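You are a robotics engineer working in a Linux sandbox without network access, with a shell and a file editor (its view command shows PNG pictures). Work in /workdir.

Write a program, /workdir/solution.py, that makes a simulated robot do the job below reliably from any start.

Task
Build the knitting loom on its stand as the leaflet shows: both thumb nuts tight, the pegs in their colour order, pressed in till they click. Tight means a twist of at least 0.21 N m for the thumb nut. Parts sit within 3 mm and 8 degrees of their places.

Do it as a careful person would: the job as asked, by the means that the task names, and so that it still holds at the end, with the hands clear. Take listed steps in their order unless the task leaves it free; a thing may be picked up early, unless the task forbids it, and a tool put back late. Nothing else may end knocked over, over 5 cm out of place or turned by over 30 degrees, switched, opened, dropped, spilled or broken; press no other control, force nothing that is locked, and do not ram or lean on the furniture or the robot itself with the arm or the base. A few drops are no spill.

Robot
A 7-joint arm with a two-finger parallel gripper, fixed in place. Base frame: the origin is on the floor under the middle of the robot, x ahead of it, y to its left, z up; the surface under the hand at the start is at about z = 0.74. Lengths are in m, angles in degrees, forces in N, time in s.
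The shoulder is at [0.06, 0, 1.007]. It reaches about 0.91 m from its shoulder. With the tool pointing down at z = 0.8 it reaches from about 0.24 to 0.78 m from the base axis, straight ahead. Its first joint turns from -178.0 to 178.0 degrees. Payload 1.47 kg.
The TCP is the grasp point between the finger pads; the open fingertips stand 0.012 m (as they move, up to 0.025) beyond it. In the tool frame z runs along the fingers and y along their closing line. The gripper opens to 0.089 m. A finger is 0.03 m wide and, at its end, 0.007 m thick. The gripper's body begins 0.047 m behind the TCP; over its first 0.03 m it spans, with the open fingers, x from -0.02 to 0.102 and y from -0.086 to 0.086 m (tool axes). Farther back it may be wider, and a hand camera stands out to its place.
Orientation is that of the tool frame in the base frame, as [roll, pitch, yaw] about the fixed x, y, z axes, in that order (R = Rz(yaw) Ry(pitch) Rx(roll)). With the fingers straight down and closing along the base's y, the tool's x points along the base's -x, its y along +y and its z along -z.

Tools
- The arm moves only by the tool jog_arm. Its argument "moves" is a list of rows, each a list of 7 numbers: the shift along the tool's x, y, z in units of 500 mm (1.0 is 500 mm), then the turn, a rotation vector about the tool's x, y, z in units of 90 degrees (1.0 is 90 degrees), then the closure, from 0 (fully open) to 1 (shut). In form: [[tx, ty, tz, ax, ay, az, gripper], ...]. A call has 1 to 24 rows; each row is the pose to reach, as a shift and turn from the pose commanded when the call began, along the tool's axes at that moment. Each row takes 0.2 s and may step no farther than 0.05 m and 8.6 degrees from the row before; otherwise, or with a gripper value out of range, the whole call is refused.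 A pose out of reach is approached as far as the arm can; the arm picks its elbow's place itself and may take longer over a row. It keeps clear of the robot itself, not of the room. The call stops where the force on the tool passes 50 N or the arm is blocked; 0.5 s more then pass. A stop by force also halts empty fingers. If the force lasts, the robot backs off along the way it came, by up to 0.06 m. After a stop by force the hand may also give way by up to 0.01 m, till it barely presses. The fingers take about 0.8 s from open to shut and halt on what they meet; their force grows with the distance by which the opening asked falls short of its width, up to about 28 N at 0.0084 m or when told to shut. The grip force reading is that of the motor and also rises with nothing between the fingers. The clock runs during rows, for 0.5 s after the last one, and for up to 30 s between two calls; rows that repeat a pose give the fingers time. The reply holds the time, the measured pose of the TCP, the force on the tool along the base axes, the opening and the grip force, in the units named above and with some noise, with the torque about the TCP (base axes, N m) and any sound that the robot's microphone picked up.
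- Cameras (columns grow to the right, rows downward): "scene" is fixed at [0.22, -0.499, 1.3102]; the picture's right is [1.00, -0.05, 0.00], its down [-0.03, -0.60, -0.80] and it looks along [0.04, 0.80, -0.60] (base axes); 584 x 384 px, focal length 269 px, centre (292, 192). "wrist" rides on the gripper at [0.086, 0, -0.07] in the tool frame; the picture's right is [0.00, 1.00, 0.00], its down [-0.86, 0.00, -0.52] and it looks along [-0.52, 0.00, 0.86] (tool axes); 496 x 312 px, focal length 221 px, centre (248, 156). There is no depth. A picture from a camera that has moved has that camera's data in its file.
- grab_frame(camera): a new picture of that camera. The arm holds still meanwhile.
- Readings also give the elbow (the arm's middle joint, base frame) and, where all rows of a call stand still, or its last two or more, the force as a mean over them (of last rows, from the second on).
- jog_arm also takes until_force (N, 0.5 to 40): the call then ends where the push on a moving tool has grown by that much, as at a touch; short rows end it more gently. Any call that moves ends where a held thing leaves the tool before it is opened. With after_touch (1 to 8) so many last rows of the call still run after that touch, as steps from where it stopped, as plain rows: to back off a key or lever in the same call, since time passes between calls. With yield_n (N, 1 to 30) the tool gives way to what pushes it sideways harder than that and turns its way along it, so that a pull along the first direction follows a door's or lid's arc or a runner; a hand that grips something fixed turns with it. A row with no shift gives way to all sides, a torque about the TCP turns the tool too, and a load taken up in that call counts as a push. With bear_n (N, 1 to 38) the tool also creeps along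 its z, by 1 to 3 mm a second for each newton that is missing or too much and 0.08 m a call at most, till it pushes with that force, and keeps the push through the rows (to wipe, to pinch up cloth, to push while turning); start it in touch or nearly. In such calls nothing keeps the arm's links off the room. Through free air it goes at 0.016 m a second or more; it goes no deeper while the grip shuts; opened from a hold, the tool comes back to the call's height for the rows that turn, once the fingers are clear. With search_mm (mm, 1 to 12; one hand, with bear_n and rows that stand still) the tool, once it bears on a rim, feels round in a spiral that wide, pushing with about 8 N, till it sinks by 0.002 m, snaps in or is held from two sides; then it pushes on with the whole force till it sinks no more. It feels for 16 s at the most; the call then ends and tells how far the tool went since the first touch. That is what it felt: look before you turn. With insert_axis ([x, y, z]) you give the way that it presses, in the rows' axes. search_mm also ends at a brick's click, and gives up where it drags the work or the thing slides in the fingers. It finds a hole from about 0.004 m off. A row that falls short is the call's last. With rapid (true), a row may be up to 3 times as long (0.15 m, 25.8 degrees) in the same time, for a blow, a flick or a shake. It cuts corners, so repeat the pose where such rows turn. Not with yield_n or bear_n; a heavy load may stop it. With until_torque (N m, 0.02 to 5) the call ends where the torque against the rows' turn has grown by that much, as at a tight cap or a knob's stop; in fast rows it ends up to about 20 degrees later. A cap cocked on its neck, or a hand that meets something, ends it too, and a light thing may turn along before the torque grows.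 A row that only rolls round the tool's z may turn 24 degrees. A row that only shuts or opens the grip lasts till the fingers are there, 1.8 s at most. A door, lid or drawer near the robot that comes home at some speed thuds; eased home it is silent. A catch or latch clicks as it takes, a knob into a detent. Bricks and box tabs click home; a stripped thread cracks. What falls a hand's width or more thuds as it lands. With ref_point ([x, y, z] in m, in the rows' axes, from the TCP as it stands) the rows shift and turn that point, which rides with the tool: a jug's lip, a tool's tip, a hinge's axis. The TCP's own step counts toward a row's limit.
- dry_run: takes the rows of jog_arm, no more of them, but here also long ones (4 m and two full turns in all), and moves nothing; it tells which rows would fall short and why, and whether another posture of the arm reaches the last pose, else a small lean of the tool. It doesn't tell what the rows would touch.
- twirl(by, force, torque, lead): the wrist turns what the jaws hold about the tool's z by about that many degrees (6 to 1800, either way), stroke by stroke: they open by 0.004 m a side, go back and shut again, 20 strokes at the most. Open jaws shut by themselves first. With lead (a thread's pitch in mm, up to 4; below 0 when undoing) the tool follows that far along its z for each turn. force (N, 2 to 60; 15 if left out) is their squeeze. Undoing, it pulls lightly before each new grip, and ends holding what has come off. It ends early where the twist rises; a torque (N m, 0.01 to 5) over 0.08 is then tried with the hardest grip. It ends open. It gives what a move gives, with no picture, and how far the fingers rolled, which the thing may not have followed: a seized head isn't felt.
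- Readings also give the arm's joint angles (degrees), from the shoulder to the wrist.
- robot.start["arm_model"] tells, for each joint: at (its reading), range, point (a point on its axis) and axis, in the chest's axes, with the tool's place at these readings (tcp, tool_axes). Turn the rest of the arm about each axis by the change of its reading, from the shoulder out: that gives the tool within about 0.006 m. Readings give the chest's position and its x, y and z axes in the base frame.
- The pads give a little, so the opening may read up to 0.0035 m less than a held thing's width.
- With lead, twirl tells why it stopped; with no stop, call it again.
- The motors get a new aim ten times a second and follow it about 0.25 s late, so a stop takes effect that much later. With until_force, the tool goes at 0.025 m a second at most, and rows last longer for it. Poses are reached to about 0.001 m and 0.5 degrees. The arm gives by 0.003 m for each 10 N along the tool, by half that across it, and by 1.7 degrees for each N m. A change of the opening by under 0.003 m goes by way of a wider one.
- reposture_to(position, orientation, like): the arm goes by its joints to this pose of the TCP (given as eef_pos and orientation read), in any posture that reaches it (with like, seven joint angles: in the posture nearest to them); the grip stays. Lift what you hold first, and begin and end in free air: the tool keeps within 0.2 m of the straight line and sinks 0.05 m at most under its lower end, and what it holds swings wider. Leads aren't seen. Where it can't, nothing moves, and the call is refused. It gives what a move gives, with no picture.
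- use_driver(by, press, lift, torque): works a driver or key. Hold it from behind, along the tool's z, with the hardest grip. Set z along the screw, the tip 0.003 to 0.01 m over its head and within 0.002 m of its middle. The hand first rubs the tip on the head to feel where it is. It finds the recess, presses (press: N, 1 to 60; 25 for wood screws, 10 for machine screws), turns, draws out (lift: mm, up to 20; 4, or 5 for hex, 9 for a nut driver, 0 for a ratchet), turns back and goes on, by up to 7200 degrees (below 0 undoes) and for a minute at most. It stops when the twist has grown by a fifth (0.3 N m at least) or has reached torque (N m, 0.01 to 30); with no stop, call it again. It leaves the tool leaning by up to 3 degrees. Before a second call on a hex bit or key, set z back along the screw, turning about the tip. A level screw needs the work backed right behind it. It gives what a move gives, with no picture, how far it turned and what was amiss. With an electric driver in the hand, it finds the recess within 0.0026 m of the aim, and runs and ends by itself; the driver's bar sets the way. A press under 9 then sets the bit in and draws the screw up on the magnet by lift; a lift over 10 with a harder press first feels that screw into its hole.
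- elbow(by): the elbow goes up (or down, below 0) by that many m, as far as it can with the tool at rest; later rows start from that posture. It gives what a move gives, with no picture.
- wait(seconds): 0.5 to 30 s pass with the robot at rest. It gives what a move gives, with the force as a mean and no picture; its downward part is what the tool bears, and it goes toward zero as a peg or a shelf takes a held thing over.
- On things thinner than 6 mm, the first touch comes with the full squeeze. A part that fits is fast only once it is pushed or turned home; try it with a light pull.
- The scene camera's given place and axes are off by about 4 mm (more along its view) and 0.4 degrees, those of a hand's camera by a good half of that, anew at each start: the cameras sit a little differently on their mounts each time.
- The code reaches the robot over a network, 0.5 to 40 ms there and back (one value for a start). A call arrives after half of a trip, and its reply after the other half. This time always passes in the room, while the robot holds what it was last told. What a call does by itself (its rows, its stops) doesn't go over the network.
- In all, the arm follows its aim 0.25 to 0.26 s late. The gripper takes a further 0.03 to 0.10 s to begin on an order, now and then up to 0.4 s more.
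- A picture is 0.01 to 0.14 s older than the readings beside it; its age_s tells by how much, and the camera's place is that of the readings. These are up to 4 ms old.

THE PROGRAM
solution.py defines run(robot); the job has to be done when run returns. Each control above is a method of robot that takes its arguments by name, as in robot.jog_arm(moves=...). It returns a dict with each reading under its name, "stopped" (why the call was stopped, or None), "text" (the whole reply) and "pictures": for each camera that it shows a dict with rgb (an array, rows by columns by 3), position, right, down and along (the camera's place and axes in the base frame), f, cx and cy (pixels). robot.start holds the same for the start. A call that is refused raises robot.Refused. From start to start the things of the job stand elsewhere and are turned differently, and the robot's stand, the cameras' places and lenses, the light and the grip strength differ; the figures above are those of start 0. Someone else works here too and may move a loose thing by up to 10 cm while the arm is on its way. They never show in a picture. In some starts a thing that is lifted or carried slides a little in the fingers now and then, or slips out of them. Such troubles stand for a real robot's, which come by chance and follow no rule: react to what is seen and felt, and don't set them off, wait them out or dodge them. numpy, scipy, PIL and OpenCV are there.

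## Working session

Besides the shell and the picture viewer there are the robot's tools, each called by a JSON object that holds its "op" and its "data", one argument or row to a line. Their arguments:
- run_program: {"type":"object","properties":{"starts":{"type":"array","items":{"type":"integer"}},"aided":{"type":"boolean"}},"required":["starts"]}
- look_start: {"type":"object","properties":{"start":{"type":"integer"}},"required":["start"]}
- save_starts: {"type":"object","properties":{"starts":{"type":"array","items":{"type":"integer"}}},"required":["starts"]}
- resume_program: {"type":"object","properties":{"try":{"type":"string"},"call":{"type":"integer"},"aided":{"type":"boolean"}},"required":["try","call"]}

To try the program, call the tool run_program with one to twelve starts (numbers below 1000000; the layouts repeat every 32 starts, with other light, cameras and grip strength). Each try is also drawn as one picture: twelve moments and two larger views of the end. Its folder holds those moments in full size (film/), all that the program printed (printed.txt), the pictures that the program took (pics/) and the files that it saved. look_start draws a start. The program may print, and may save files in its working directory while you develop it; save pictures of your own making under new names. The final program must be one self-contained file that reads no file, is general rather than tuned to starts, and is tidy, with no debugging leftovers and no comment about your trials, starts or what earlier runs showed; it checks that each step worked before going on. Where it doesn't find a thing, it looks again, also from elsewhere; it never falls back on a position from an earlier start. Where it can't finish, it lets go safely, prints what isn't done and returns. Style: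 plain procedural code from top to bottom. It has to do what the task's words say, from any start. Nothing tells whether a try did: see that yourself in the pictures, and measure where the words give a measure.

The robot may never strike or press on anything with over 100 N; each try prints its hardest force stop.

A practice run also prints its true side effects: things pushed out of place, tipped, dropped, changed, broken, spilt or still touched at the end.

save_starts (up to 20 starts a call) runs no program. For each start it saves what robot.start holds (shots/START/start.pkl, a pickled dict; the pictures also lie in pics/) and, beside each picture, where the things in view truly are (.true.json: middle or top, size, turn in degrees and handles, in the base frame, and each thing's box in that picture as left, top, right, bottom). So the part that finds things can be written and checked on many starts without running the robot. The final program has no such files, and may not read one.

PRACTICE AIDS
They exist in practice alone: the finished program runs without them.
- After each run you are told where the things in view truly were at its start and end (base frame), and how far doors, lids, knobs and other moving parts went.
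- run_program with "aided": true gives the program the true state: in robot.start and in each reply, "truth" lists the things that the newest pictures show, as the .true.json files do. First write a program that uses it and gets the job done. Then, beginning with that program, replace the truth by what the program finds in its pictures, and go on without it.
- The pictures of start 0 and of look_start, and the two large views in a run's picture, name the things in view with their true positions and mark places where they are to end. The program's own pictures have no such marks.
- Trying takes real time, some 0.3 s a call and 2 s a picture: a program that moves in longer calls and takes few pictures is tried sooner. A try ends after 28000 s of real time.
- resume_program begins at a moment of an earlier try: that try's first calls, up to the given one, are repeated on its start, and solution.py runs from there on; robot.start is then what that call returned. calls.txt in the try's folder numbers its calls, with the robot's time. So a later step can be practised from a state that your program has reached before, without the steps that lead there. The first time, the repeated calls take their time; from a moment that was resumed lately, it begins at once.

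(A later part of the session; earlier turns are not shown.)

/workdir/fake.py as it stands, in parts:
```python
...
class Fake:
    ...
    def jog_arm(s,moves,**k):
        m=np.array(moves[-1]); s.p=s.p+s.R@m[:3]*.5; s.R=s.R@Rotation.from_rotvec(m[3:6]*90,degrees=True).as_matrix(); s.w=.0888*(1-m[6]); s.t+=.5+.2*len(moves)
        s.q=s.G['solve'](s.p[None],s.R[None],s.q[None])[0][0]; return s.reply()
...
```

```bash
cd /workdir && cat src/i_do.py
```

```text
# ---------------------------------------------------------------- handling

def swing(a, b):
    """The least turn that takes direction a to b."""
    return turn(unit(np.cross(a, b)), angle(a, b))


def confirm(robot, part):
    """Checks in a new picture that a part is still in its place, and refines that place."""
    view = take_picture(robot)
    review([view])
    if part["kind"] == "ring":
        fitted, count = fit_holes(part, [view], np.array([0.003, 0.003, 0.0003, 0.003, 0.003, 0.03]))
        there = count >= 3 and agreement(fitted, windows(fitted, [view], others_than(part)))[0] > 0.7
    else:
        seen = windows(part, [view], others_than(part))
        fitted = fit_outline(part, seen, [0.001, 0.001, 1e-5, 1e-4, 1e-4, 0.03], (2.5, 1.2, 0.7, 0.7))
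        match, shown = agreement(fitted, seen)
        log("confirm", desc(part), (middle(fitted) - middle(part)) * 1000, angle(fitted["R"][:, 2], part["R"][:, 2]), match, shown) #dev
        there, fitted = (match > 0.5, fitted) if shown > 0.3 else (True, part)
    shift = middle(fitted) - middle(part)
    if not there or np.linalg.norm(shift) > 0.003 or angle(fitted["R"][:, 2], part["R"][:, 2]) > 8:
        forget(part)
    if not all_known() and len(PARTS) < NOW["known"]:
        NOW["doubting"] = [view]
        raise Trouble("a part is no longer where it was")
    if not part.get("entry"):
        part["p"] = part["p"] + shift / 2


def in_hand():
    """The held part's pose in the base frame."""
    held = NOW["held"]
    return dict(held["part"], p=NOW["p"] + NOW["R"] @ held["p"], R=NOW["R"] @ held["R"])


def check_grip():
    held = NOW["held"]
    if not held["width"] - 0.0045 < NOW["opening"] < held["span"] + 0.002:
        raise Trouble(f"the {held['part']['kind']} isn't in the grip")


def take(robot, part, stance):
    """Grips a part and lifts it."""
    hold, way = stance["hold"], stance["way"]
    set_opening(robot, stance["opening"])
    approach(robot, stance)
    planned = middle(part)
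    confirm(robot, part)
    p = stance["p"] + middle(part) - planned
    if stance["opening"] - hold["span"] < WIDE_GAP - 0.001:
        servo(robot, p + way)
    if not move(robot, NOW["aim"] + p + 0.003 * unit(way) - stance["p"] - way, until_force=6):
        st("blocked") #dev
        move(robot, p + way, stance["R"])
        ROOM["failed"].append((stance["p"], stance["R"]))
        lose(part, f"the fingers were stopped on the way to a {part['kind']}")
    move(robot, NOW["aim"] - 0.003 * unit(way), step=0.001, until_force=6)
    servo(robot, p)
    st("at", p) #dev
    set_opening(robot, 0.0)
    st("shut", p) #dev
    tool = {"p": NOW["p"], "R": NOW["R"]}
    centre, R = within(tool, middle(part)), hold["R"]
    if part["kind"] != "ring":
        axis = part["R"][:, 2] @ tool["R"]
        axis = axis * np.sign(axis @ R[:, 2])
        R = R if hold["span"] == LENGTH[part["kind"]] else swing(R[:, 2], axis * [1, 0, 1]) @ R
    centre[1] = middle(dict(hold, kind=part["kind"]))[1]
    NOW["held"] = dict(hold, part=part, R=R, p=centre - middle({"kind": part["kind"], "p": 0, "R": R}))
    check_grip()
    move(robot, NOW["aim"] + way, step=0.02)
    check_grip()


def see_held(view, floor=None):
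    """Corrects the held part's pose from a picture; floor is the height of what it stands on, if it does."""
    held, tool = NOW["held"], {"p": NOW["p"], "R": NOW["R"]}
    part = dict(held["part"], p=held["p"], R=held["R"])
    view = dict(view, position=within(tool, view["position"]), axes=view["axes"] @ tool["R"],
                open=np.ones_like(view["open"]))
    if part["kind"] == "ring":
        fitted, count = fit_holes(part, [view], np.array([0.003, 0.001, 0.003, 0.02, 0.05, 0.03]))
        good = count >= 4
    else:
        behind = [dict(other, p=within(tool, other["p"]), R=tool["R"].T @ other["R"])
                  for other in fixtures() + PARTS if other is not held["part"]]
        level = {"p": within(tool, np.r_[NOW["p"][:2], floor or 0]), "R": tool["R"].T}
        floors = [solid(level, [0, 0, -0.1], [0.3, 0.3, 0.1])] if floor else []
        seen = windows(part, [view], behind)
        fitted = fit_outline(part, seen, [0.0005, 0.0003, 0.0005, 0.01, 0.01, 0.01], (2.5, 2.5, 1.2, 0.7, 0.7), floors)
        count = agreement(part, seen)[0], *agreement(fitted, seen)
        good = count[1] > 0.6 and count[2] > 0.4
    log("held", count, (fitted["p"] - part["p"]) * 1000, angle(fitted["R"][:, 2], part["R"][:, 2])) #dev
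    if good and (part["kind"] == "ring" or floor):
        held.update(p=fitted["p"], R=fitted["R"])
    elif good and part["kind"] == "peg" and abs(fitted["p"][1] - part["p"][1]) > 0.0019:
        # A peg pinched at its head may swing toward a finger. That much is clear even without a known depth.
        head, pin = placed(part, PEG_HEAD * UP), part["p"] + (fitted["p"] - part["p"]) * [0, 0.75, 0]
        R = swing(part["R"][:, 2], head - pin) @ part["R"]
        held.update(p=head - PEG_HEAD * R[:, 2], R=R)
        log("SKEW") #dev


def pose_for(goal, R):
    """The tool's pose, with axes near R, that puts the held part at a goal."""
    held = NOW["held"]
    if goal["kind"] == "ring":
        R = max(symmetries(goal) @ held["R"].T, key=lambda axes: np.trace(axes.T @ R))
    else:
        R = swing(R @ held["R"][:, 2], goal["R"][:, 2] * np.sign(goal["R"][:, 2] @ R @ held["R"][:, 2])) @ R
    return middle(goal) - R @ middle(dict(held, kind=goal["kind"])), R


def hover_over(robot, goal):
    """Carries the held part over a goal and looks at both. Gives the stance and the goal as it is now."""
    for attempt in range(3):
        stance = leaving(goal, [NOW["held"]], obstacles(NOW["held"]["part"]))[0]
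        if "hold" not in stance:
            raise Trouble(f"the {goal['kind']} can't be put there in this grip")
        approach(robot, stance)
        view = take_picture(robot)
        check_grip()
        see_held(view)
        if not goal["built"]:
            return stance, goal
        stand, match, shown = fit_stand([view], 0.001)
        off = np.linalg.norm(placed(stand, within(ROOM["stand"], goal["p"])) - goal["p"])
        log("hover stand", off * 1000, match, shown) #dev
        if attempt > 0 or shown < 0.1 or (match > 0.8 and off < 0.003):
            if goal["kind"] == "peg":
                track_ring([view], 0.001)
            return stance, loom_places(goal["kind"], goal["colour"])[goal["number"]]
        locate_loom(robot)
        goal = loom_places(goal["kind"], goal["colour"])[goal["number"]]


def above(goal):
    """How far the held part is over its seat."""
    return middle(in_hand())[2] - middle(goal)[2]


def enter(robot, goal, axes):
    """Lowers the held part onto its rod or into its hole, feeling and looking for the way if it stands on the rim.

    Tells whether it went in at once and came to bear there."""
    entry, pressed = goal["entry"], goal["built"] and goal["kind"] == "peg"
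    enough = entry - (0.003 if pressed else 0.0045)
    for _ in range(5):
        p, R = pose_for(goal, axes)
        p, smooth = p + (entry + 0.003) * UP, False
        if move(robot, p, R, until_force=5):
            servo(robot, p)
            st("over", p) #dev
            free = move(robot, NOW["aim"] - 0.011 * UP, step=0.001, until_force=6 if pressed else 4)
            smooth = (not free or NOW["reply"]["ft_force"][2] > 3) and above(goal) < enough
            st("down", p, entry - above(goal)) #dev
            for limit in (np.inf, entry - 0.001):
                if enough < above(goal) < limit:
                    feel_down(robot)
                    st("feel", p, entry - above(goal)) #dev
        check_grip()
        if above(goal) < enough:
            return smooth
        see_held(take_picture(robot), goal["p"][2] + entry)
        move(robot, NOW["aim"] + 0.007 * UP)
    raise Trouble(f"the {goal['kind']} doesn't go in")


def lower(robot, goal, rest):
    """Lets the held part down till it bears, which it should do that far over its seat."""
    for _ in range(6):
        if above(goal) - rest > 0.006:
            move(robot, NOW["aim"] - (above(goal) - rest - 0.004) * UP, until_force=6)
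        depth = np.clip(above(goal) - rest + 0.003, 0.002, 0.01)
        free = move(robot, NOW["aim"] - depth * UP, step=0.001, until_force=4)
        st("lower", pose_for(goal, NOW["R"])[0], above(goal) - rest) #dev
        check_grip()
        if above(goal) - rest < (0.001 if free else 0.007) or not (free or goal["entry"]):
            return
        if not free:
            feel_down(robot)
            st("feel", pose_for(goal, NOW["R"])[0], above(goal) - rest) #dev
    raise Trouble(f"the {goal['kind']} sticks on its way down")


def push_on(robot):
    """Pushes a little farther if the hand doesn't yet bear firmly on a peg."""
    force = NOW["reply"]["ft_force"][2]
    if force < 11:
        move(robot, NOW["aim"] - 0.003 * UP, step=0.001, until_force=15 - force)
        st("more") #dev


def ease_off(robot):
    force = NOW["reply"]["ft_force"][2]
    if force > 5:
        move(robot, NOW["aim"] + 0.0002 * force * UP)


def insert_peg(robot, goal, stance):
    """Presses the held peg into its hole. Where that is in doubt, it must withstand a light pull."""
    NOW["clicked"] = False
    smooth = enter(robot, goal, stance["R"])
    if not stance.get("cramped"):
        move(robot, NOW["aim"] - (above(goal) + 0.007) * UP, step=0.001, until_force=15)
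        st("press", None, above(goal)) #dev
        push_on(robot)
    ease_off(robot)
    if not (NOW["clicked"] or smooth) and move(robot, NOW["aim"] + 0.012 * UP, step=0.001, until_force=4):
        raise Trouble("the peg doesn't take hold in its hole")


def put(robot, goal):
    """Brings the held part to a goal, lets go of it there and lifts the hand."""
    part = NOW["held"]["part"]
    stance, goal = hover_over(robot, goal)
    top, pressed = NOW["aim"][2], goal["built"] and goal["kind"] == "peg"
    try:
        if pressed:
            insert_peg(robot, goal, stance)
        else:
            if goal["entry"]:
                enter(robot, goal, stance["R"])
            else:
                p, R = pose_for(goal, stance["R"])
                move(robot, p + 0.005 * UP, R, until_force=5)
            lower(robot, goal, THREAD_LENGTH if goal["built"] and goal["kind"] == "nut" else 0)
            ease_off(robot)
        part.update({key: goal[key] for key in ("p", "R", "built", "entry")}, fast=pressed and NOW["clicked"], turned=0)
        set_opening(robot, stance["opening"])
        st("open") #dev
        NOW["held"] = None
        if goal["built"]:
            ROOM["failed"] = []
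    finally:
        move(robot, np.r_[NOW["aim"][:2], top], step=0.03)
    if not goal["entry"]:
        forget(part)
        search(robot, middle(goal))


def push(robot, shove):
    """Shoves a part along, and finds it again."""
    part, way, gone = shove["part"], unit(shove["shift"]), 0.0
    set_opening(robot, shove["opening"])
    approach(robot, shove)
    confirm(robot, part)
    move(robot, shove["p"] + 0.3 * shove["way"], until_force=5)
    servo(robot, shove["p"] + 0.3 * shove["way"])
    if move(robot, NOW["aim"] - 0.3 * shove["way"], step=0.003, until_force=5):
        servo(robot, shove["p"])
        st("plough", shove["p"]) #dev
        move(robot, NOW["aim"] + shove["shift"], step=0.004, until_force=7)
        st("pushed", shove["p"] + shove["shift"]) #dev
        gone = (NOW["p"] - shove["p"]) @ way
        move(robot, NOW["aim"] - 0.003 * way)
    move(robot, NOW["aim"] + shove["way"])
    ROOM["failed"].append((shove["p"], shove["R"]))
    forget(part)
    search(robot, middle(part) + gone * way)
    if gone < 0.005:
        raise Trouble(f"a {part['kind']} can't be pushed")


def come_over(robot, part, options, opening):
    """Brings the fingers over a built-in part and checks that it is there. Gives the tool's place for a hold."""
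    locate_loom(robot)
    stance = min(stances(dict(part, rise=0.02), options, obstacles(part), NARROW_GAP),
                 key=lambda stance: stance["cost"] + abs(stance.get("hold", {}).get("lean", 0)))
    if "hold" not in stance:
        raise Trouble(f"the {part['kind']} on the loom is out of reach")
    set_opening(robot, opening)
    approach(robot, stance)
    match, shown = agreement(part, windows(part, [take_picture(robot)], others_than(part)))
    log("come over", stance["hold"]["lean"], match, shown) #dev
    if match < 0.4 and shown > 0.3:
        lose(part, f"a {part['kind']} isn't where it was put")
    return stance["p"]


def press_home(robot, peg):
    """Presses on the head of a peg that stands in its hole, with a fingertip, till it clicks."""
    tip, lift = np.array([0, 0.0035, reach_of_tips(0)]), 0.009
    leaned = [(lean, turn([0, 1, 0], 180 + lean)) for lean in (0, 12, -12, 22, -22)]
    options = [{"p": tip - (LENGTH["peg"] + lift) * R[:, 2], "R": R, "width": 0, "span": 0, "lean": lean}
               for lean, R in leaned]
    p, NOW["clicked"] = come_over(robot, peg, options, 0.0), False
    if move(robot, p, until_force=6):
        servo(robot, p)
    left = lift
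    for _ in range(4):
        limit = max(30 - NOW["reply"]["ft_force"][2], 5)
        free = move(robot, NOW["aim"] - (max(left, 0) + 0.005) * UP, step=0.001, until_force=limit)
        st("thumb", p - lift * UP) #dev
        left = NOW["p"][2] - p[2] + lift
        peg["fast"] = NOW["clicked"] or (not free and abs(left + 0.001) < 0.0013)  # It may have clicked before.
        if peg["fast"] or left < -0.003:
            break
    if NOW["clicked"]:
        push_on(robot)
    move(robot, NOW["aim"] + 0.04 * UP)
    if not peg["fast"]:
        peg["built"] = False
        raise Trouble("the peg doesn't click in")


def tighten(robot, nut):
    """Runs a nut down its thread until the twist is there."""
    seat, hold = loom_places("nut", "yellow")[0]["p"][2], holds("nut")[0]
    nut["p"] = np.r_[nut["p"][:2], seat + max(THREAD_LENGTH - nut["turned"] / 360000 * THREAD_PITCH, 0)]
    p = come_over(robot, nut, [hold], hold["span"] + LEAVE_GAP)
    if move(robot, p, until_force=6):
        servo(robot, p)
        for _ in range(4):
            reply = note(robot.twirl(by=900, lead=THREAD_PITCH, torque=NUT_TORQUE, force=30))
            st("twirl", p) #dev
            NOW["grip"] = 1 - NOW["opening"] / FULL_OPENING
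            nut["turned"] += abs(float(reply["fingers rolled"]))
            if "rose to the torque" in reply["text"] and nut["turned"] > 1400:
                nut.update(fast=True, p=np.r_[nut["p"][:2], seat])
                break
    move(robot, NOW["aim"] + 0.025 * UP - 0.001 * outward(nut["p"]))
    if not nut["fast"]:
        raise Trouble("the nut doesn't come tight")


def set_down(robot):
    """Lowers what the hand holds straight down till it bears, lets go and lifts the hand. Gives the place."""
    where, top = middle(in_hand()), max(NOW["aim"][2], ROOM["board"]["p"][2] + 0.1)
    if NOW["opening"] > 0.004:
        move(robot, NOW["aim"] - (where[2] - ROOM["board"]["p"][2]) * UP, until_force=4)
    set_opening(robot, NOW["held"]["span"] + LEAVE_GAP)
    forget(NOW["held"]["part"])
    NOW["held"] = None
    move(robot, np.r_[NOW["aim"][:2], top])
    return np.r_[where[:2], floor_under(where[None])[0] + 0.01]


def empty_hand(robot):
    """Puts down whatever the hand still holds, and looks for it if it is lost."""
    if NOW["held"] and NOW["opening"] > 0.004:
        move(robot, NOW["aim"] + 0.03 * UP)
        for goal in rest_places(NOW["held"]["part"], steady=False):
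            try:
                check_grip()
                return put(robot, goal)
            except Trouble:
                if NOW["held"] is None:
                    return
    if NOW["held"]:
        search(robot, set_down(robot))
```

```bash
cd /workdir && cat src/j_run.py; cat src/a_head.py
```

```text
# ---------------------------------------------------------------- the job

def amid_frame(part):
    """What stands around a part by the time it is needed, loose parts aside."""
    count = {"sleeve": 0, "ring": 1}.get(part["kind"], 3)
    frame = [place for step in STEPS[:count] for place in vacant(*step)]
    return obstacles(*loose()) + [body for place in frame for body in part_solids(place)]


def crowded(part, later):
    """Whether a peg beside the stand would be hard to get at amid the other pegs, or if the stand shifts a little."""
    stand = furniture()[4]
    if part["kind"] != "peg" or distance(stand, middle(part)[None])[0] > 0.042:
        return False
    wider = dict(stand, half=stand["half"] + [0.01, 0.01, 0])
    others = [body for other in loose("peg") if other is not part for body in part_solids(other)]
    return not can_take(part, [*later, wider, *others], WIDE_GAP)


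def plan_clearing():
    """A move that must be made before the frame goes up: off the stand, or out of a corner. None if there is none."""
    stand, cornered, shove = furniture()[3], [], None
    for part in [part for part in loose() if part.get("free") is not part["p"]]:
        later = amid_frame(part)
        on_stand = distance(stand, middle(part)[None] * [1, 1, 0] + stand["p"][2] * UP)[0] < 0
        if not (on_stand or crowded(part, later)) and (can_take(part, later, WIDE_GAP)
                                                       or can_take(part, later, NARROW_GAP, True)):
            part["free"] = part["p"]
            continue
        action = plan_aside(part, balls([stand["p"]], 0.01)[None])
        if action:
            return action
        cornered.append((part, obstacles(*loose()) if on_stand else later))
    for part, later in cornered:
        action = plan_freeing(part, later)
        if action and "take" in action:
            return action
        shove = shove or action
    return shove


def plan_step(kind, colour):
    """The next move or push that a step of the leaflet needs, or None."""
    parts = loose(kind, colour)
    action = plan(parts, vacant(kind, colour))
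    for part in parts:
        action = action or plan_freeing(part, obstacles(*loose()))
    return action


def fasten(robot):
    """Tightens a nut, or presses home a peg, that is on the loom but not yet fast. Tells whether there was one."""
    for part in PARTS:
        if part["built"] and part["kind"] in ("nut", "peg") and not part["fast"]:
            (tighten if part["kind"] == "nut" else press_home)(robot, part)
            return True
    return False


def inspect(views, kinds):
    """Checks that the views show the built-in parts of some kinds in their places."""
    for part in [part for part in PARTS if part["built"] and part["kind"] in kinds]:
        match, shown = agreement(part, windows(part, views, others_than(part)))
        log("inspect", desc(part), match, shown) #dev
        if match < LEAST_MATCH[part["kind"]] and shown > 0.5:
            lose(part, f"a {part['kind']} isn't in its place on the loom")


def advance(robot, kind, colour):
    """Makes the next move of a step of the leaflet."""
    if not loose(kind, colour):
        search(robot, None)
        if not loose(kind, colour):
            raise GiveUp(f"a {colour} {kind} is nowhere to be found")
    action = plan_clearing() if len(vacant(*STEPS[0])) == 2 else None
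    if action is None and (kind != "peg" or len(vacant("peg", COLOURS[0])) == 4):
        inspect(locate_loom(robot), ("sleeve", "ring"))
    action = action or plan_step(kind, colour)
    if action is None:
        NOW["stuck"] += 1
        if NOW["stuck"] > 3:
            raise GiveUp(f"a {colour} {kind} lies where the fingers can't get at it")
        ROOM["failed"] = []
        for part in loose(kind, colour):
            forget(part)
            search(robot, middle(part))
        raise Trouble(f"there is no way to grip a {colour} {kind}")
    logmove(action) #dev
    NOW.update(known=len(PARTS), target=middle(action["part"]))
    if "shift" in action:
        push(robot, action)
    else:
        take(robot, action["part"], action["take"])
        put(robot, action["goal"])


def build(robot):
    """Works through the leaflet. After a mishap it empties the hand, looks for what is lost and goes on."""
    troubles, upset = 0, False
    for _ in range(90):
        dump(robot); limits(troubles) #dev
        try:
            if upset:
                empty_hand(robot)
                if len(PARTS) < NOW["known"]:
                    search(robot, NOW["target"])
                upset = False
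            if fasten(robot):
                continue
            step = next((step for step in STEPS if vacant(*step)), None)
            if step is None:
                views = locate_loom(robot) + close_look(robot, placed(ROOM["stand"], [0, 0, 0.11]))
                return inspect(views, ("nut", "peg"))
            advance(robot, *step)
        except (Trouble, robot.Refused) as trouble:
            log("TROUBLE", trouble) #dev
            print("Mishap:", trouble)
            troubles, upset = troubles + 1, True
            if troubles > 25:
                break
    raise GiveUp("too much went wrong")


def withdraw(robot):
    """Sets down anything still in the hand, and lifts the hand clear."""
    if NOW["held"]:
        set_down(robot)
    move(robot, NOW["aim"] + 0.05 * UP - 0.02 * outward(NOW["aim"]), until_force=8)


def report():
    if "plan" not in ROOM:
        print("Not done: the loom, as a whole.")
        return
    for kind, colour in STEPS:
        built = [part for part in PARTS if part["built"] and (part["kind"], part["colour"]) == (kind, colour)]
        left = len(vacant(kind, colour)) + sum(kind in ("nut", "peg") and not part["fast"] for part in built)
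        if left:
            print(f"Not done: {left} x {colour} {kind}.")


def run(robot):
    robot = Rec(robot) #dev
    learn_arm(robot.start)
    NOW.update(held=None, grip=0.0, known=0, stuck=0, target=None)
    ROOM["failed"] = []
    note(robot.start)
    try:
        begin(robot) #dev survey(robot)
        build(robot)
        print("The loom is built.")
    except (Trouble, GiveUp, robot.Refused) as trouble:
        print("Stopped:", trouble)
        report()
    finally:
        withdraw(robot)


"""Builds the knitting loom: sleeves, ring, thumb nuts, then the pegs in the leaflet's colour order.

Lengths are in m and angles in degrees. The board frame lies on the table under the middle of the
mat, with u toward the peg racks and v toward the leaflet. A part has a place "p" (the middle of its
lower end as built in) and axes "R" (the third runs from that end to its top).
"""
import functools
import itertools
import re

import cv2
import numpy as np
from scipy import ndimage
from scipy.optimize import least_squares
from scipy.spatial.transform import Rotation

UP = np.array([0.0, 0.0, 1.0])
FULL_OPENING = 0.0888
PAD_HALF = 0.015
WRIST_REACH = 0.73
CAMERA_AT = np.array([0.086, 0.0, -0.07])
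CAMERA_AXES = np.array([[0.0, 1.0, 0.0], [-0.85564, 0.0, -0.51758], [-0.51758, 0.0, 0.85564]])

# The kit. Heights on the board count from the table, those of the loom from the stand's top.
MAT_TOP = 0.009
MAT_CHROMA = np.array([0.052, 0.065])
RACK_TOP = 0.022
STAND_TOP = 0.0265
RACK_ROWS = -0.075 + 0.056 * np.arange(4)
RACK_HOLES = np.array([[0.182 + 0.048 * i, v, RACK_TOP] for v in RACK_ROWS for i in range(3)])
ROD_OFFSET = 0.105
ROD_LENGTH = 0.0875
RING_HEIGHT = 0.014
PEG_ANGLES = np.radians(15 + 30 * np.arange(12))
PEG_HOLES = np.stack([0.055 * np.cos(PEG_ANGLES), 0.055 * np.sin(PEG_ANGLES), np.full(12, RING_HEIGHT)], 1)
PIN_DEPTH = 0.010
PEG_HEAD = 0.041  # the height of a peg's widest part
THREAD_LENGTH = 0.0073
THREAD_PITCH = 1.25  # mm
NUT_TORQUE = 0.3  # N m
COLOURS = ("pink", "teal", "yellow")
STEPS = [("sleeve", "wood"), ("ring", "wood"), ("nut", "yellow")] + [("peg", colour) for colour in COLOURS]
PANEL_AT = np.array([0.134, 0.049, 0.0])  # the leaflet's view from above, on its page
PANEL_SCALE = 0.462

# Round parts as convex pieces, each a list of (height, radius).
PROFILE = {
    "peg": [[(0.0, 0.0022), (0.002, 0.003), (0.010, 0.003)],
            [(0.010, 0.0055), (0.036, 0.0055)],
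            [(0.036, 0.0055), (0.041, 0.007), (0.0445, 0.0055), (0.047, 0.002)]],
    "sleeve": [[(0.0, 0.010), (0.055, 0.010)]],
    "nut": [[(0.0, 0.0075), (0.005, 0.0075)], [(0.005, 0.014), (0.014, 0.014)]],
    "rod": [[(0.0, 0.004), (ROD_LENGTH, 0.004)]],
}
LENGTH = {kind: pieces[-1][-1][0] for kind, pieces in PROFILE.items()}
SPACE = {"space": 0.035, "ring space": 0.12}
LEAST_MATCH = {"sleeve": 0.55, "ring": 0.68, "nut": 0.3, "peg": 0.3}  # of a built-in part with its picture

# Holds: how high the fingertips stand on a part gripped from above; heights and leans for other grips.
TIPS_AT = {"peg": (0.016, 0.028), "sleeve": (0.028, 0.040), "nut": (0.004, 0.006)}
GRIP_AT = {"peg": (0.017, 0.025, 0.040), "sleeve": (0.012, 0.028, 0.043), "nut": (0.0095,)}
LEANS = [side * lean for lean in (15, 30, 45, 60, 70, 90, 110, 120, 135, 150) for side in (1, -1)]
LEAN_COST = {"peg": 10, "sleeve": 90, "nut": 70, "ring": 0}
WIDE_GAP, NARROW_GAP, LEAVE_GAP = 0.010, 0.005, 0.008  # how much wider than a part the fingers open
PUSH_OPENING = 0.007
MOVE_COST = 50
GOOD_ENOUGH = 160

# The first pictures: the board's (u, v) that each aims at, the camera's place from there, and the way of its top.
SURVEY = [((-0.29, -0.02), (0, -0.02, 0.25), None), ((-0.10, -0.11), (0, 0, 0.23), None),
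          ((0.06, -0.11), (0, 0, 0.23), None), ((0.22, -0.11), (0, 0, 0.23), None),
          ((0.23, 0.0), (0.08, -0.05, 0.16), 20), ((0.34, -0.02), (0.02, 0, 0.24), None),
          ((0.27, 0.14), (0, -0.02, 0.23), 90), ((0.21, 0.01), (-0.08, 0, 0.17), 170),
          ((0.23, -0.02), (0, -0.15, 0.2), 130), ((0.11, 0.15), (0, -0.03, 0.23), 90),
          ((-0.12, 0.10), (0, -0.02, 0.25), None)]

ARM = {}     # the arm's model
NOW = {}     # the latest readings, the commanded pose and what is held
ROOM = {}    # where the board, the stand and the leaflet are, and the hand camera's mounting error
PARTS = []   # the loose and the built-in parts


class Trouble(Exception):
    """A step did not work out."""


class GiveUp(Exception):
    """The job can't be finished."""


# ---------------------------------------------------------------- geometry

def unit(v):
    v = np.asarray(v, float)
    return v / np.maximum(np.linalg.norm(v, axis=-1, keepdims=True), 1e-12)


def turn(axis, degrees):
    return Rotation.from_rotvec(np.radians(np.asarray(degrees, float))[..., None] * np.asarray(axis, float)).as_matrix()


def angle(a, b):
    return np.degrees(np.arccos(np.clip((unit(a) * unit(b)).sum(-1), -1, 1)))


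def bearing(v):
    return np.degrees(np.arctan2(v[..., 1], v[..., 0]))


def axes_along(axis):
    """Axes whose third is the given one and whose second is level."""
    z = unit(axis)
    y = unit(np.cross(UP, z) + [0, 1e-9, 0])
    return np.stack([np.cross(y, z), y, z], -1)


def grid(*ranges):
    return np.stack(np.meshgrid(*ranges, indexing="ij"), -1).reshape(-1, len(ranges))


def placed(thing, local):
    return thing["p"] + np.asarray(local, float) @ thing["R"].T


def within(thing, points):
    return (np.asarray(points, float) - thing["p"]) @ thing["R"]


def middle(part):
    return placed(part, [0, 0, LENGTH.get(part["kind"], RING_HEIGHT) / 2])


def outward(point):
    """The level direction from the shoulder to a point."""
    return unit((point - ARM["points"][0]) * [1, 1, 0])
```

```bash
cd /workdir && grep -n -A22 "def feel_down" src/c_arm.py; grep -n "^23[3-8]" runs/042_start2018/calls.txt | cut -c1-400; sed -n 85p runs/042_start2018/log.txt
```

```text
194:def feel_down(robot):
195-    """Presses lightly straight down, and feels round in a spiral if the held part still stands on an edge.
196-
197-    A press may end just as a part slips onto its rod; a spiral would then drag the stand, so it presses again."""
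198-    height = NOW["p"][2]
199-    for force in [4] if NOW["held"]["part"]["kind"] == "peg" else [4, 6, 4]:
200-        move(robot, NOW["aim"] - 0.006 * UP, step=0.001, until_force=force)
201-        st("again", None, height - NOW["p"][2]) #dev
202-        if NOW["p"][2] < height - 0.002:
203-            return
204-    note(robot.jog_arm(moves=[[0] * 6 + [NOW["grip"]]] * 3, bear_n=6, search_mm=3,
205-                       insert_axis=(-UP @ NOW["aim axes"]).tolist()))
206-
207-
208-def set_opening(robot, opening):
209-    move(robot, NOW["aim"], opening=opening, rest=1)
210-
211-
212-def shut_if_free(robot):
213-    """Shuts the empty fingers, so that they hide less from the camera, unless they might meet something."""
214-    gaps = [arm_clearance(NOW["q"][None], hand(round(share * NOW["opening"], 3)), obstacles()) for share in (0, 0.5)]
215-    if NOW["opening"] > 0.005 and np.min(gaps) > 0.008:
216-        set_opening(robot, 0.0)
233:233 465.6 s jog_arm
234:234 467.5 s jog_arm
235:235 469.1 s jog_arm
236:236 480.8 s jog_arm
237:237 482.2 s jog_arm
238:238 483.4 s jog_arm
481s c237 a44   feel [  1.5  -9.8 -13. ] d=10.0 F [4.4, 2.7, 3.4] M [0.09, -0.01, 0.01] w 25.8 the tool went since the first touch: [0.0021, -0.0091, -0.001]
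```

```bash
cd /workdir && grep -n -B12 -A6 "TROUBLE" runs/042_start2012/log.txt | cut -c1-260 | head -70; echo ======; grep -n -B14 -A3 "take hold" runs/042_start2052/log.txt | cut -c1-260 | head -40
```

```text
225-1158s c632 a103 ring 2 [-0.04  0.38  0.01] -0.01
226-1163s c637 a103   over [-0.8  0.5  0.1]  F [-1.2, 0.8, 0.5] M [-0.01, 0.0, 0.01] w 14.2
227-1166s c638 a103   down [-0.3 -0.3 -8.5] d=5.5 F [-0.8, -0.2, 5.6] M [0.03, -0.02, 0.0] w 14.2
228-1169s c639 a103   press  d=-1.2 F [-0.9, -1.5, 13.6] M [0.0, -0.01, -0.01] w 14.2 heard: snap
229-1171s c641 a103   open   F [-0.4, 0.8, 0.4] M [-0.01, -0.01, 0.03] w 22.4
230-1172s c642 a103 MOVE ypeg(0.279,0.191,0.024 t0 az-153) lean -45 w 14 open 24 -> ypeg(-0.049,0.067,0.109 t0 az-71) built 199 real 1527
231-1180s c647 a104 confirm ypeg(0.279,0.191,0.024 t0 az-153) [-0.19 -0.05 -0.  ] 0.00 0.93 0.96
232-1189s c653 a104   at [-1.5  0.5 -0.2]  F [-0.4, 0.3, -0.1] M [-0.04, -0.01, 0.02] w 23.6
233-1190s c654 a104   shut [-1.2 -0.  -0.3]  F [-0.5, -0.3, 0.1] M [0.01, -0.01, -0.04] w 14.0
234-1193s c657 a104 refused [  1.  76.  21.  24.  25.  78. -91.] [ 36.  61.   5.  22.  -2. 107.  18.]
235-1197s c658 a104   jogged [163.9 -99.6 -67.2]  F [0.1, -0.7, -0.4] M [-0.02, -0.04, 0.02] w 14.0 out of reach, approached as far as the arm can: row 3 (row 3: the arm is stretched; short by 0.005 m and 1.0 degrees)
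236-1197s c658 a104 [ 11.  72.  10.  22.  25.  85. -66.]
237:1197s c658 a104 TROUBLE the arm was stopped on its way
238-1202s c663 a105 held (0.85 0.94 1.03) [1.03 0.18 0.58] 0.36
239-1207s c665 a105   lower [0.6 0.2 0. ] d=0.0 F [-0.3, -0.4, 0.4] M [-0.02, -0.02, -0.02] w 14.0 stopped in row 9: the force on the tool changed by as much as was asked; the commanded pose now lies on the row's line, as far along as the tool got
240-1208s c666 a105   open   F [-1.0, 0.3, -0.4] M [-0.02, -0.02, 0.0] w 21.8
241-1216s c674 a107 search 0 2 17
242-1216s c674 a107 MOVE ypeg(-0.241,-0.050,0.033 t0 az-12) lean 0 w 14 open 24 -> ypeg(-0.049,0.067,0.109 t0 az-71) built 69 real 1567
243-1222s c678 a108 confirm ypeg(-0.241,-0.050,0.033 t0 az-12) [-0.   -0.87  0.  ] 0.00 0.92 0.93
======
238-1092s c585 a81   open   F [-0.6, -0.4, -0.5] M [-0.01, -0.01, 0.02] w 21.8
239-1093s c586 a81 MOVE ypeg(-0.077,-0.113,0.015 t88 az68) lean 70 w 14 open 24 -> ypeg(-0.012,-0.007,0.109 t0 az-64) built 278 real 1528
240-1103s c591 a82 confirm ypeg(-0.077,-0.113,0.015 t88 az68) [0.48 0.17 0.  ] 0.17 0.87 0.93
241-1108s c594 a82   at [0.4 0.1 0.1]  F [1.0, 0.4, -0.8] M [-0.04, 0.01, 0.02] w 23.9
242-1109s c595 a82   shut [0.3 0.2 0.1]  F [-0.7, 0.7, -0.4] M [0.0, -0.03, 0.01] w 14.0
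243-1116s c600 a83 held (0.84 0.84 0.83) [-0.31 -0.05  0.38] 0.76
244-1116s c600 a83 hover stand 5.89 0.98 0.02
245-1116s c600 a83 ring 1 [0.21 0.48 0.06] -0.02
246-1120s c603 a83   over [0.4 0.1 0.4]  F [-0.1, 0.6, -0.4] M [-0.03, 0.01, -0.04] w 14.0
247-1122s c604 a83   down [ 1.7  0.4 -2.3] d=-0.9 F [0.3, 0.6, 1.9] M [0.01, 0.01, 0.06] w 14.0 stopped in row 7: the force on the tool changed by as much as was asked; the commanded pose now lies on the row's line, as far along as the tool got
248-1124s c605 a83   again  d=3.4 F [0.8, 0.2, 3.5] M [0.09, -0.13, -0.03] w 14.0
249-1124s c605 a83   feel [ 1.2 -0.3 -5.7] d=2.4 F [0.8, 0.2, 3.5] M [0.09, -0.13, -0.03] w 14.0
250-1125s c606 a83   again  d=2.9 F [-0.1, 0.5, 0.0] M [0.04, -0.01, 0.04] w 14.0 stopped in row 5: the force on the tool changed by as much as was asked; the commanded pose now lies on the row's line, as far along as the tool got
251-1125s c606 a83   feel [ 1.8 -0.1 -8.6] d=5.3 F [-0.1, 0.5, 0.0] M [0.04, -0.01, 0.04] w 14.0 stopped in row 5: the force on the tool changed by as much as was asked; the commanded pose now lies on the row's line, as far along as the tool got
252:1129s c608 a83 TROUBLE the peg doesn't take hold in its hole
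253-1137s c612 a84 held (0.84 0.87 0.86) [ 1.25  0.64 -0.38] 0.74
254-1142s c614 a84   lower [-0.3  1.  -0.2] d=-0.2 F [-0.3, 0.7, 0.9] M [0.03, 0.01, -0.03] w 14.0 stopped in row 9: the force on the tool changed by as much as was asked; the commanded pose now lies on the row's line, as far along as the tool got
255-1143s c615 a84   open   F [-0.6, 0.7, -0.2] M [0.0, -0.02, 0.02] w 21.6
```

```bash
cd /workdir && cp -r src old/src_ctx11_start && sed -n 120,193p src/c_arm.py && cat > solution.py <<'EOF'
import numpy as np
def run(robot):
    s = robot.start
    print(s["eef_pos"], s["ft_force"], s["gripper_width"])
    for rows, bear in ((4, 6), (4, 6), (4, 8)):
        try:
            r = robot.jog_arm(moves=[[0] * 6 + [1.0]] * rows, bear_n=bear, insert_axis=[0, 0, 1])
        except robot.Refused as e:
            print("refused", e)
            r = robot.jog_arm(moves=[[0] * 6 + [1.0]] * rows, bear_n=bear)
        print(r["time_s"], (np.array(r["eef_pos"]) - s["eef_pos"]) * 1000, r["ft_force"], r["gripper_width"], r["stopped"])
EOF
```

```text
        if (arm_clearance(path, shape, bodies) >= np.where(under_way, max(needed, 0.002), needed)).all():
            return [stop for a, b in zip(stops, stops[1:]) for stop in legs(a, b)]
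    raise Trouble("there is no free way for the arm")


def legs(a, b):
    """Halves a joint move until the tool keeps near a straight line."""
    path = forward(np.linspace(a, b, 9))[0]
    astray = np.linalg.norm(path - np.linspace(path[0], path[-1], 9), axis=1).max()
    if astray < 0.13 and path[:, 2].min() > path[[0, -1], 2].min() - 0.03:
        return [b]
    return legs(a, (a + b) / 2) + legs((a + b) / 2, b)


def note(reply, aim=None):
    """Keeps a reply's readings. Without an aim, the arm is commanded to where it is."""
    NOW.update(reply=reply, p=np.array(reply["eef_pos"]), q=np.array(reply["joint angles"]),
               R=Rotation.from_euler("xyz", reply["orientation"], degrees=True).as_matrix(),
               opening=reply["gripper_width"])
    NOW["aim"], NOW["aim axes"] = aim or (NOW["p"], NOW["R"])
    NOW["clicked"] = NOW.get("clicked") or bool(re.search("heard.*(snap|click)", reply["text"]))
    return reply


def travel(robot, q, p, R):
    """Goes by the joints to a posture with that tool pose. A leg that the arm refuses is jogged slowly."""
    stops = route(q)
    poses = list(zip(*forward(np.array(stops))[:2]))[:-1] + [(p, R)]
    for stop, (place, axes) in zip(stops, poses):
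        angles = Rotation.from_matrix(axes).as_euler("xyz", degrees=True)
        try:
            reply = robot.reposture_to(position=place.tolist(), orientation=angles.tolist(), like=stop.tolist())
            note(reply, None if reply["stopped"] else (place, axes))
        except robot.Refused:
            log("refused", NOW["q"].round(), stop.round()) #dev
            for pose in [*zip(*forward(np.linspace(NOW["q"], stop, 5)[1:-1])[:2]), (place, axes)]:
                if not move(robot, *pose, until_force=10):
                    break
            st("jogged", place); log(NOW["q"].round()) #dev
        if np.linalg.norm(NOW["p"] - place) > (0.01 if place is p else 0.04):
            raise Trouble("the arm was stopped on its way")


def approach(robot, stance):
    """Travels to the start of a stance's way in. A stance that can't be got to is noted as failed."""
    try:
        travel(robot, stance["q"], stance["p"] + stance["way"], stance["R"])
    except Trouble:
        if NOW["held"]:
            check_grip()
        ROOM["failed"].append((stance["p"], stance["R"]))
        raise


def move(robot, p, R=None, opening=None, step=0.04, rest=0, **options):
    """Moves the tool on a straight line, and tells whether it got there unhindered."""
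    if opening is not None:
        NOW["grip"] = float(np.clip(1 - opening / FULL_OPENING, 0, 1))
    start, axes = NOW["aim"], NOW["aim axes"]
    R = axes if R is None else R
    shift, spin = (p - start) @ axes, Rotation.from_matrix(axes.T @ R).as_rotvec(degrees=True)
    count = int(max(1, np.ceil(np.linalg.norm(shift) / step), np.ceil(np.linalg.norm(spin) / 8)))
    if count + rest > 24:
        halfway = axes @ Rotation.from_rotvec(spin / 2, degrees=True).as_matrix()
        return (move(robot, (start + p) / 2, halfway, None, step, 0, **options)
                and move(robot, p, R, None, step, rest, **options))
    shares = np.minimum(np.arange(1, count + rest + 1) / count, 1)
    rows = [[*(share * shift / 0.5).tolist(), *(share * spin / 90).tolist(), NOW["grip"]] for share in shares]
    reply = robot.jog_arm(moves=rows, **options)
    free = not reply["stopped"] and "out of reach" not in reply["text"]
    note(reply, (np.array(p, float), R) if free else None)
    return free
```

{"op": "resume_program", "data": {
  "try": "042_start2018",
  "call": 232,
  "aided": true
}}

```text
start 2018: the program ran to its end; ended at 476 s after 3 calls; force stops 0; side effects: loom nut is still touched; picture: runs/043_start2018/film.png
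truly, at the start (base frame, m): loom ring middle [0.231, 0.429, 0.756], turned 146.0 degrees; wooden sleeve middle [0.458, 0.118, 0.776], turned 100.0 degrees; wooden sleeve middle [0.475, 0.03, 0.776], turned -122.0 degrees; thumb nut middle [0.34, 0.107, 0.747], turned -9.0 degrees; thumb nut middle [0.247, 0.201, 0.747], turned -23.0 degrees; pink loom peg middle [0.395, 0.207, 0.755], turned 86.0 degrees; teal loom peg middle [0.745, 0.034, 0.746], turned 134.0 degrees; yellow loom peg middle [0.391, 0.057, 0.763], turned -136.0 degrees; pink loom peg middle [0.626, -0.078, 0.763], turned -99.0 degrees; teal loom peg middle [0.606, 0.17, 0.755], turned 39.0 degrees; yellow loom peg middle [0.672, 0.266, 0.763], turned -14.0 degrees; pink loom peg middle [0.649, -0.017, 0.763], turned 172.0 degrees; teal loom peg middle [0.58, 0.05, 0.755], turned 40.0 degrees; yellow loom peg middle [0.613, 0.322, 0.763], turned -78.0 degrees; pink loom peg middle [0.687, 0.198, 0.755], turned 56.0 degrees; teal loom peg middle [0.763, 0.204, 0.763], turned -114.0 degrees
truly, at the end (base frame, m): loom ring middle [0.488, 0.282, 0.829], turned 135.0 degrees; wooden sleeve middle [0.413, 0.357, 0.794], turned 130.0 degrees; wooden sleeve middle [0.562, 0.207, 0.794], turned -99.0 degrees; thumb nut middle [0.413, 0.356, 0.843], turned -162.0 degrees; thumb nut middle [0.562, 0.208, 0.85], turned -53.0 degrees; pink loom peg middle [0.395, 0.207, 0.755], turned 86.0 degrees; teal loom peg middle [0.745, 0.034, 0.746], turned 134.0 degrees; yellow loom peg middle [0.391, 0.057, 0.763], turned -136.0 degrees; pink loom peg middle [0.626, -0.078, 0.763], turned -99.0 degrees; teal loom peg middle [0.371, 0.452, 0.755], turned -35.0 degrees; yellow loom peg middle [0.672, 0.266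, 0.763], turned -14.0 degrees; pink loom peg middle [0.649, -0.017, 0.763], turned 172.0 degrees; teal loom peg middle [0.58, 0.05, 0.755], turned 40.0 degrees; yellow loom peg middle [0.613, 0.322, 0.763], turned -78.0 degrees; pink loom peg middle [0.687, 0.198, 0.755], turned 56.0 degrees; teal loom peg middle [0.763, 0.204, 0.763], turned -114.0 degrees
[0.5611, 0.2073, 0.8782] [0.0, -1.3, 0.1] 0.0253
473.6 [ 0.   0.1 -0.1] [-2.7, -3.5, 6.6] 0.0253 None
474.9 [ 0.   0.1 -0.1] [-1.4, -3.2, 5.4] 0.0253 None
476.2 [ 0.1  0.2 -0.1] [-4.3, -3.9, 8.9] 0.0253 None
```

```bash
cd /workdir && cat > solution.py <<'EOF'
import numpy as np
from scipy.spatial.transform import Rotation
def run(robot):
    s = robot.start
    print(s["eef_pos"], s["ft_force"], s["gripper_width"], s["orientation"])
    R = Rotation.from_euler("xyz", s["orientation"], degrees=True).as_matrix()
    for k in range(5):
        r = robot.jog_arm(moves=[[0] * 6 + [1.0]] * 4, bear_n=6, insert_axis=(np.array([0, 0, -1.0]) @ R).tolist())
        print(r["time_s"], (np.array(r["eef_pos"]) - s["eef_pos"]) * 1000, r["ft_force"], r["gripper_width"], r["stopped"])
        if k == 0: print(r["text"], list(r))
        if r["eef_pos"][2] < s["eef_pos"][2] - 0.003:
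            break
        f = np.array(r["ft_force"]) * [1, 1, 0]
        shift = (0.001 * f / np.linalg.norm(f)) @ R
        r = robot.jog_arm(moves=[[*(shift / 0.5), 0, 0, 0, 1.0]])
        print("  side", (np.array(r["eef_pos"]) - s["eef_pos"]) * 1000, r["ft_force"], r["gripper_width"], r["stopped"])
EOF
```

```text
(no output)
```

{"op": "resume_program", "data": {
  "try": "042_start2018",
  "call": 232,
  "aided": true
}}

```text
start 2018: the program ran to its end; ended at 482 s after 10 calls; force stops 0; side effects: loom nut is still touched; picture: runs/044_start2018/film.png
truly, at the start (base frame, m): loom ring middle [0.231, 0.429, 0.756], turned 146.0 degrees; wooden sleeve middle [0.458, 0.118, 0.776], turned 100.0 degrees; wooden sleeve middle [0.475, 0.03, 0.776], turned -122.0 degrees; thumb nut middle [0.34, 0.107, 0.747], turned -9.0 degrees; thumb nut middle [0.247, 0.201, 0.747], turned -23.0 degrees; pink loom peg middle [0.395, 0.207, 0.755], turned 86.0 degrees; teal loom peg middle [0.745, 0.034, 0.746], turned 134.0 degrees; yellow loom peg middle [0.391, 0.057, 0.763], turned -136.0 degrees; pink loom peg middle [0.626, -0.078, 0.763], turned -99.0 degrees; teal loom peg middle [0.606, 0.17, 0.755], turned 39.0 degrees; yellow loom peg middle [0.672, 0.266, 0.763], turned -14.0 degrees; pink loom peg middle [0.649, -0.017, 0.763], turned 172.0 degrees; teal loom peg middle [0.58, 0.05, 0.755], turned 40.0 degrees; yellow loom peg middle [0.613, 0.322, 0.763], turned -78.0 degrees; pink loom peg middle [0.687, 0.198, 0.755], turned 56.0 degrees; teal loom peg middle [0.763, 0.204, 0.763], turned -114.0 degrees
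truly, at the end (base frame, m): loom ring middle [0.488, 0.282, 0.829], turned 135.0 degrees; wooden sleeve middle [0.413, 0.357, 0.794], turned 130.0 degrees; wooden sleeve middle [0.562, 0.207, 0.794], turned -99.0 degrees; thumb nut middle [0.413, 0.356, 0.843], turned -162.0 degrees; thumb nut middle [0.562, 0.208, 0.85], turned -53.0 degrees; pink loom peg middle [0.395, 0.207, 0.755], turned 86.0 degrees; teal loom peg middle [0.745, 0.034, 0.746], turned 134.0 degrees; yellow loom peg middle [0.391, 0.057, 0.763], turned -136.0 degrees; pink loom peg middle [0.626, -0.078, 0.763], turned -99.0 degrees; teal loom peg middle [0.371, 0.452, 0.755], turned -35.0 degrees; yellow loom peg middle [0.672, 0.266, 0.763], turned -14.0 degrees; pink loom peg middle [0.649, -0.017, 0.763], turned 172.0 degrees; teal loom peg middle [0.58, 0.05, 0.755], turned 40.0 degrees; yellow loom peg middle [0.613, 0.322, 0.763], turned -78.0 degrees; pink loom peg middle [0.687, 0.198, 0.755], turned 56.0 degrees; teal loom peg middle [0.763, 0.204, 0.763], turned -114.0 degrees
[0.5611, 0.2073, 0.8782] [0.0, -1.3, 0.1] 0.0253 [-179.9, 0.0, 15.0]
473.6 [ 0.   0.1 -0.1] [-2.7, -3.5, 6.6] 0.0253 None
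time_s: 473.6
eef_pos: [0.5611, 0.2074, 0.8781]
orientation: [-179.9, -0.1, 15.0]
ft_force: [-2.7, -3.5, 6.6]
mean force: [-2.49, -2.88, 5.15]
moment: [-0.09, 0.06, -0.02]
gripper_width: 0.0253
grip_force: 24.6
joint angles: [23.7, 19.0, -1.3, 107.6, 0.6, 53.3, 7.0]
elbow: [0.1908, 0.0589, 1.2673]
joints allow a turn about the tool's z of: [200.0, -190.0]
chest position: [-0.0002, 0.0, 1.0068]
chest axes: [[1.0, 0.0, 0.0002], [0.0, 1.0, 0.0001], [-0.0002, -0.0001, 1.0]] ['stopped', 'text', 'time_s', 'eef_pos', 'orientation', 'ft_force', 'mean force', 'moment', 'gripper_width', 'grip_force', 'joint angles', 'elbow', "joints allow a turn about the tool's z of", 'chest position', 'chest axes', 'truth', 'pictures']
  side [-0.1  0.  -0.1] [-1.6, -2.1, 4.4] 0.0253 None
475.6 [-0.1  0.1 -0.1] [-1.5, -1.6, 6.1] 0.0253 None
  side [-0.1  0.1 -0.1] [-1.1, -1.2, 4.7] 0.0253 None
477.6 [ 0.   0.1 -0.1] [-0.9, -1.1, 5.9] 0.0253 None
  side [-0.1  0.  -0.1] [1.6, 0.3, 4.3] 0.0253 None
479.7 [-0.1  0.  -0.1] [-0.7, -0.4, 6.5] 0.0253 None
  side [-0.2  0.  -0.1] [3.4, 0.9, 5.9] 0.0253 None
481.7 [-0.2  0.  -0.1] [3.0, 1.3, 6.0] 0.0253 None
  side [-0.3  0.  -0.1] [1.4, 0.1, 6.6] 0.0253 None
```

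```bash
cd /workdir && grep -n -A4 "def reach_of_tips" src/*.py; cat src/z_dev.py | cut -c1-220; ls runs/042_start2018 runs/044_start2018; cat runs/044_start2018/calls.txt | tail -22; sed -n 225,240p runs/042_start2018/calls.txt
```

```text
src/b_room.py:57:def reach_of_tips(opening):
src/b_room.py-58-    """How far the fingertips stand beyond the TCP."""
src/b_room.py-59-    return np.sqrt(0.055 ** 2 - (0.035465 - (FULL_OPENING - opening) / 2) ** 2) - 0.030039
src/b_room.py-60-
src/b_room.py-61-


import pickle, time, os
np.set_printoptions(suppress=True,linewidth=200,precision=4,legacy='1.25')
T0=time.time()
def fmt(a):
    if isinstance(a,np.ndarray): return str(a.round(4 if np.abs(a).max()<1.2 and a.size==3 and np.abs(a).min()>0.74 else 2))
    if isinstance(a,(float,np.floating)): return f'{a:.2f}'
    if isinstance(a,tuple): return '('+' '.join(map(fmt,a))+')'
    return str(a)
def log(*a):
    with open('log.txt','a') as f: print(f"{NOW['reply']['time_s']:.0f}s c{Rec.calls} a{Rec.n-1}",*map(fmt,a),file=f)
def desc(p):
    b=within(ROOM['board'],middle(p)); return f"{p['colour'][0]}{p['kind']}({b[0]:.3f},{b[1]:.3f},{b[2]:.3f} t{angle(p['R'][:,2],UP):.0f} az{bearing(p['R'][:,2]@ROOM['board']['R']):.0f})"
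def st(tag,p=None,d=None):
    r=NOW['reply']; extra=[l[:150] for l in r['text'].split('\n') if l.split(':')[0] not in('time_s','eef_pos','orientation','ft_force','moment','gripper_width','grip_force','joint angles','elbow','chest position','chest
    log(' ',tag,'' if p is None else ((NOW['p']-p)*1000).round(1),'' if d is None else f'd={d*1000:.1f}','F',r['ft_force'],'M',r['moment'],'w',f"{r['gripper_width']*1000:.1f}",*extra)
def logmove(m):
    if 'shift' in m: log('PUSH',desc(m['part']),m['shift']@ROOM['board']['R']*1000,round(angle(m['R'][:,2],-UP)),f'real {time.time()-T0:.0f}')
    else: h=m['take']['hold']; log('MOVE',desc(m['part']),'lean',h['lean'],'w',round(h['width']*1000),'open',round(m['take']['opening']*1000),'->',desc(m['goal']),'built' if m['goal']['built'] else 'rest',round(m['cost']
def dump(robot):
    pickle.dump((ARM,ROOM,PARTS,{k:v for k,v in NOW.items() if k not in('reply','doubting')}),open(f's{Rec.calls:04d}.pkl','wb'))
class Rec:
    n=0; calls=0
    def __init__(s,r): s.r=r; s.start=r.start; s.Refused=r.Refused; pickle.dump(r.start,open('start.pkl','wb'))
    def __getattr__(s,k):
        def call(**a):
            Rec.calls+=1; r=getattr(s.r,k)(**a)
            if k=='grab_frame' and a['camera']=='wrist':
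                pickle.dump({'c':r['pictures']['wrist'],'truth':r.get('truth'),'now':{k:NOW[k] for k in('p','R','q','opening','held')},'parts':PARTS,'room':ROOM},open(f'a{Rec.n:02d}.pkl','wb')); Rec.n+=1
            return r
        return call
STATE=None; MAXREAL=2400; MAXTROUBLE=3; EXPERIMENT=None
def begin(robot):
    if STATE is None: survey(robot)
    else:
        import base64
        A,R_,P,N=pickle.loads(base64.b64decode(STATE)); ARM.update(A); ROOM.update(R_); PARTS[:]=P; NOW.update(N); note(robot.start,(NOW['aim'],NOW['aim axes'])); Rec.calls=CALL0
    if EXPERIMENT:
        EXPERIMENT(robot); raise GiveUp('experiment over')
def limits(troubles):
    if time.time()-T0>MAXREAL: raise GiveUp('dev time limit')
    if troubles>MAXTROUBLE: raise GiveUp('dev trouble limit')
runs/042_start2018:
a00.pkl
a01.pkl
a02.pkl
a03.pkl
a04.pkl
a05.pkl
a06.pkl
a07.pkl
a08.pkl
a09.pkl
a10.pkl
a11.pkl
a12.pkl
a13.pkl
a14.pkl
a15.pkl
a16.pkl
a17.pkl
a18.pkl
a19.pkl
a20.pkl
a21.pkl
a22.pkl
a23.pkl
a24.pkl
a25.pkl
a26.pkl
a27.pkl
a28.pkl
a29.pkl
a30.pkl
a31.pkl
a32.pkl
a33.pkl
a34.pkl
a35.pkl
a36.pkl
a37.pkl
a38.pkl
a39.pkl
a40.pkl
a41.pkl
a42.pkl
a43.pkl
a44.pkl
a45.pkl
a46.pkl
a47.pkl
a48.pkl
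a49.pkl
a50.pkl
a51.pkl
a52.pkl
a53.pkl
a54.pkl
a55.pkl
a56.pkl
a57.pkl
a58.pkl
a59.pkl
a60.pkl
a61.pkl
a62.pkl
a63.pkl
a64.pkl
a65.pkl
a66.pkl
a67.pkl
a68.pkl
a69.pkl
a70.pkl
a71.pkl
a72.pkl
a73.pkl
a74.pkl
a75.pkl
a76.pkl
a77.pkl
a78.pkl
a79.pkl
a80.pkl
a81.pkl
a82.pkl
a83.pkl
a84.pkl
a85.pkl
a86.pkl
a87.pkl
a88.pkl
a89.pkl
a90.pkl
a91.pkl
a92.pkl
a93.pkl
calls.txt
film
film.png
log.txt
pics
printed.txt
s0055.pkl
s0084.pkl
s0111.pkl
s0138.pkl
s0163.pkl
s0193.pkl
s0209.pkl
s0240.pkl
s0255.pkl
s0281.pkl
s0301.pkl
s0325.pkl
s0348.pkl
s0373.pkl
s0391.pkl
s0413.pkl
s0438.pkl
s0462.pkl
s0481.pkl
s0507.pkl
s0529.pkl
s0551.pkl
s0574.pkl
s0596.pkl
s0619.pkl
solution.py
start.pkl

runs/044_start2018:
calls.txt
film
film.png
printed.txt
solution.py
221 453.1 s jog_arm
222 453.8 s jog_arm
223 455.1 s jog_arm
224 456.2 s jog_arm
225 458.4 s reposture_to
226 459.4 s wait
227 459.4 s grab_frame
228 460.6 s jog_arm
229 461.3 s jog_arm
230 462.0 s jog_arm
231 462.7 s jog_arm
232 472.3 s jog_arm
233 473.6 s jog_arm
234 474.3 s jog_arm
235 475.6 s jog_arm
236 476.3 s jog_arm
237 477.6 s jog_arm
238 478.4 s jog_arm
239 479.7 s jog_arm
240 480.4 s jog_arm
241 481.7 s jog_arm
242 482.4 s jog_arm
225 458.4 s reposture_to
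226 459.4 s wait
227 459.4 s grab_frame
228 460.6 s jog_arm
229 461.3 s jog_arm
230 462.0 s jog_arm
231 462.7 s jog_arm
232 464.3 s jog_arm
233 465.6 s jog_arm
234 467.5 s jog_arm
235 469.1 s jog_arm
236 480.8 s jog_arm
237 482.2 s jog_arm
238 483.4 s jog_arm
239 484.1 s jog_arm
240 486.1 s reposture_to
```

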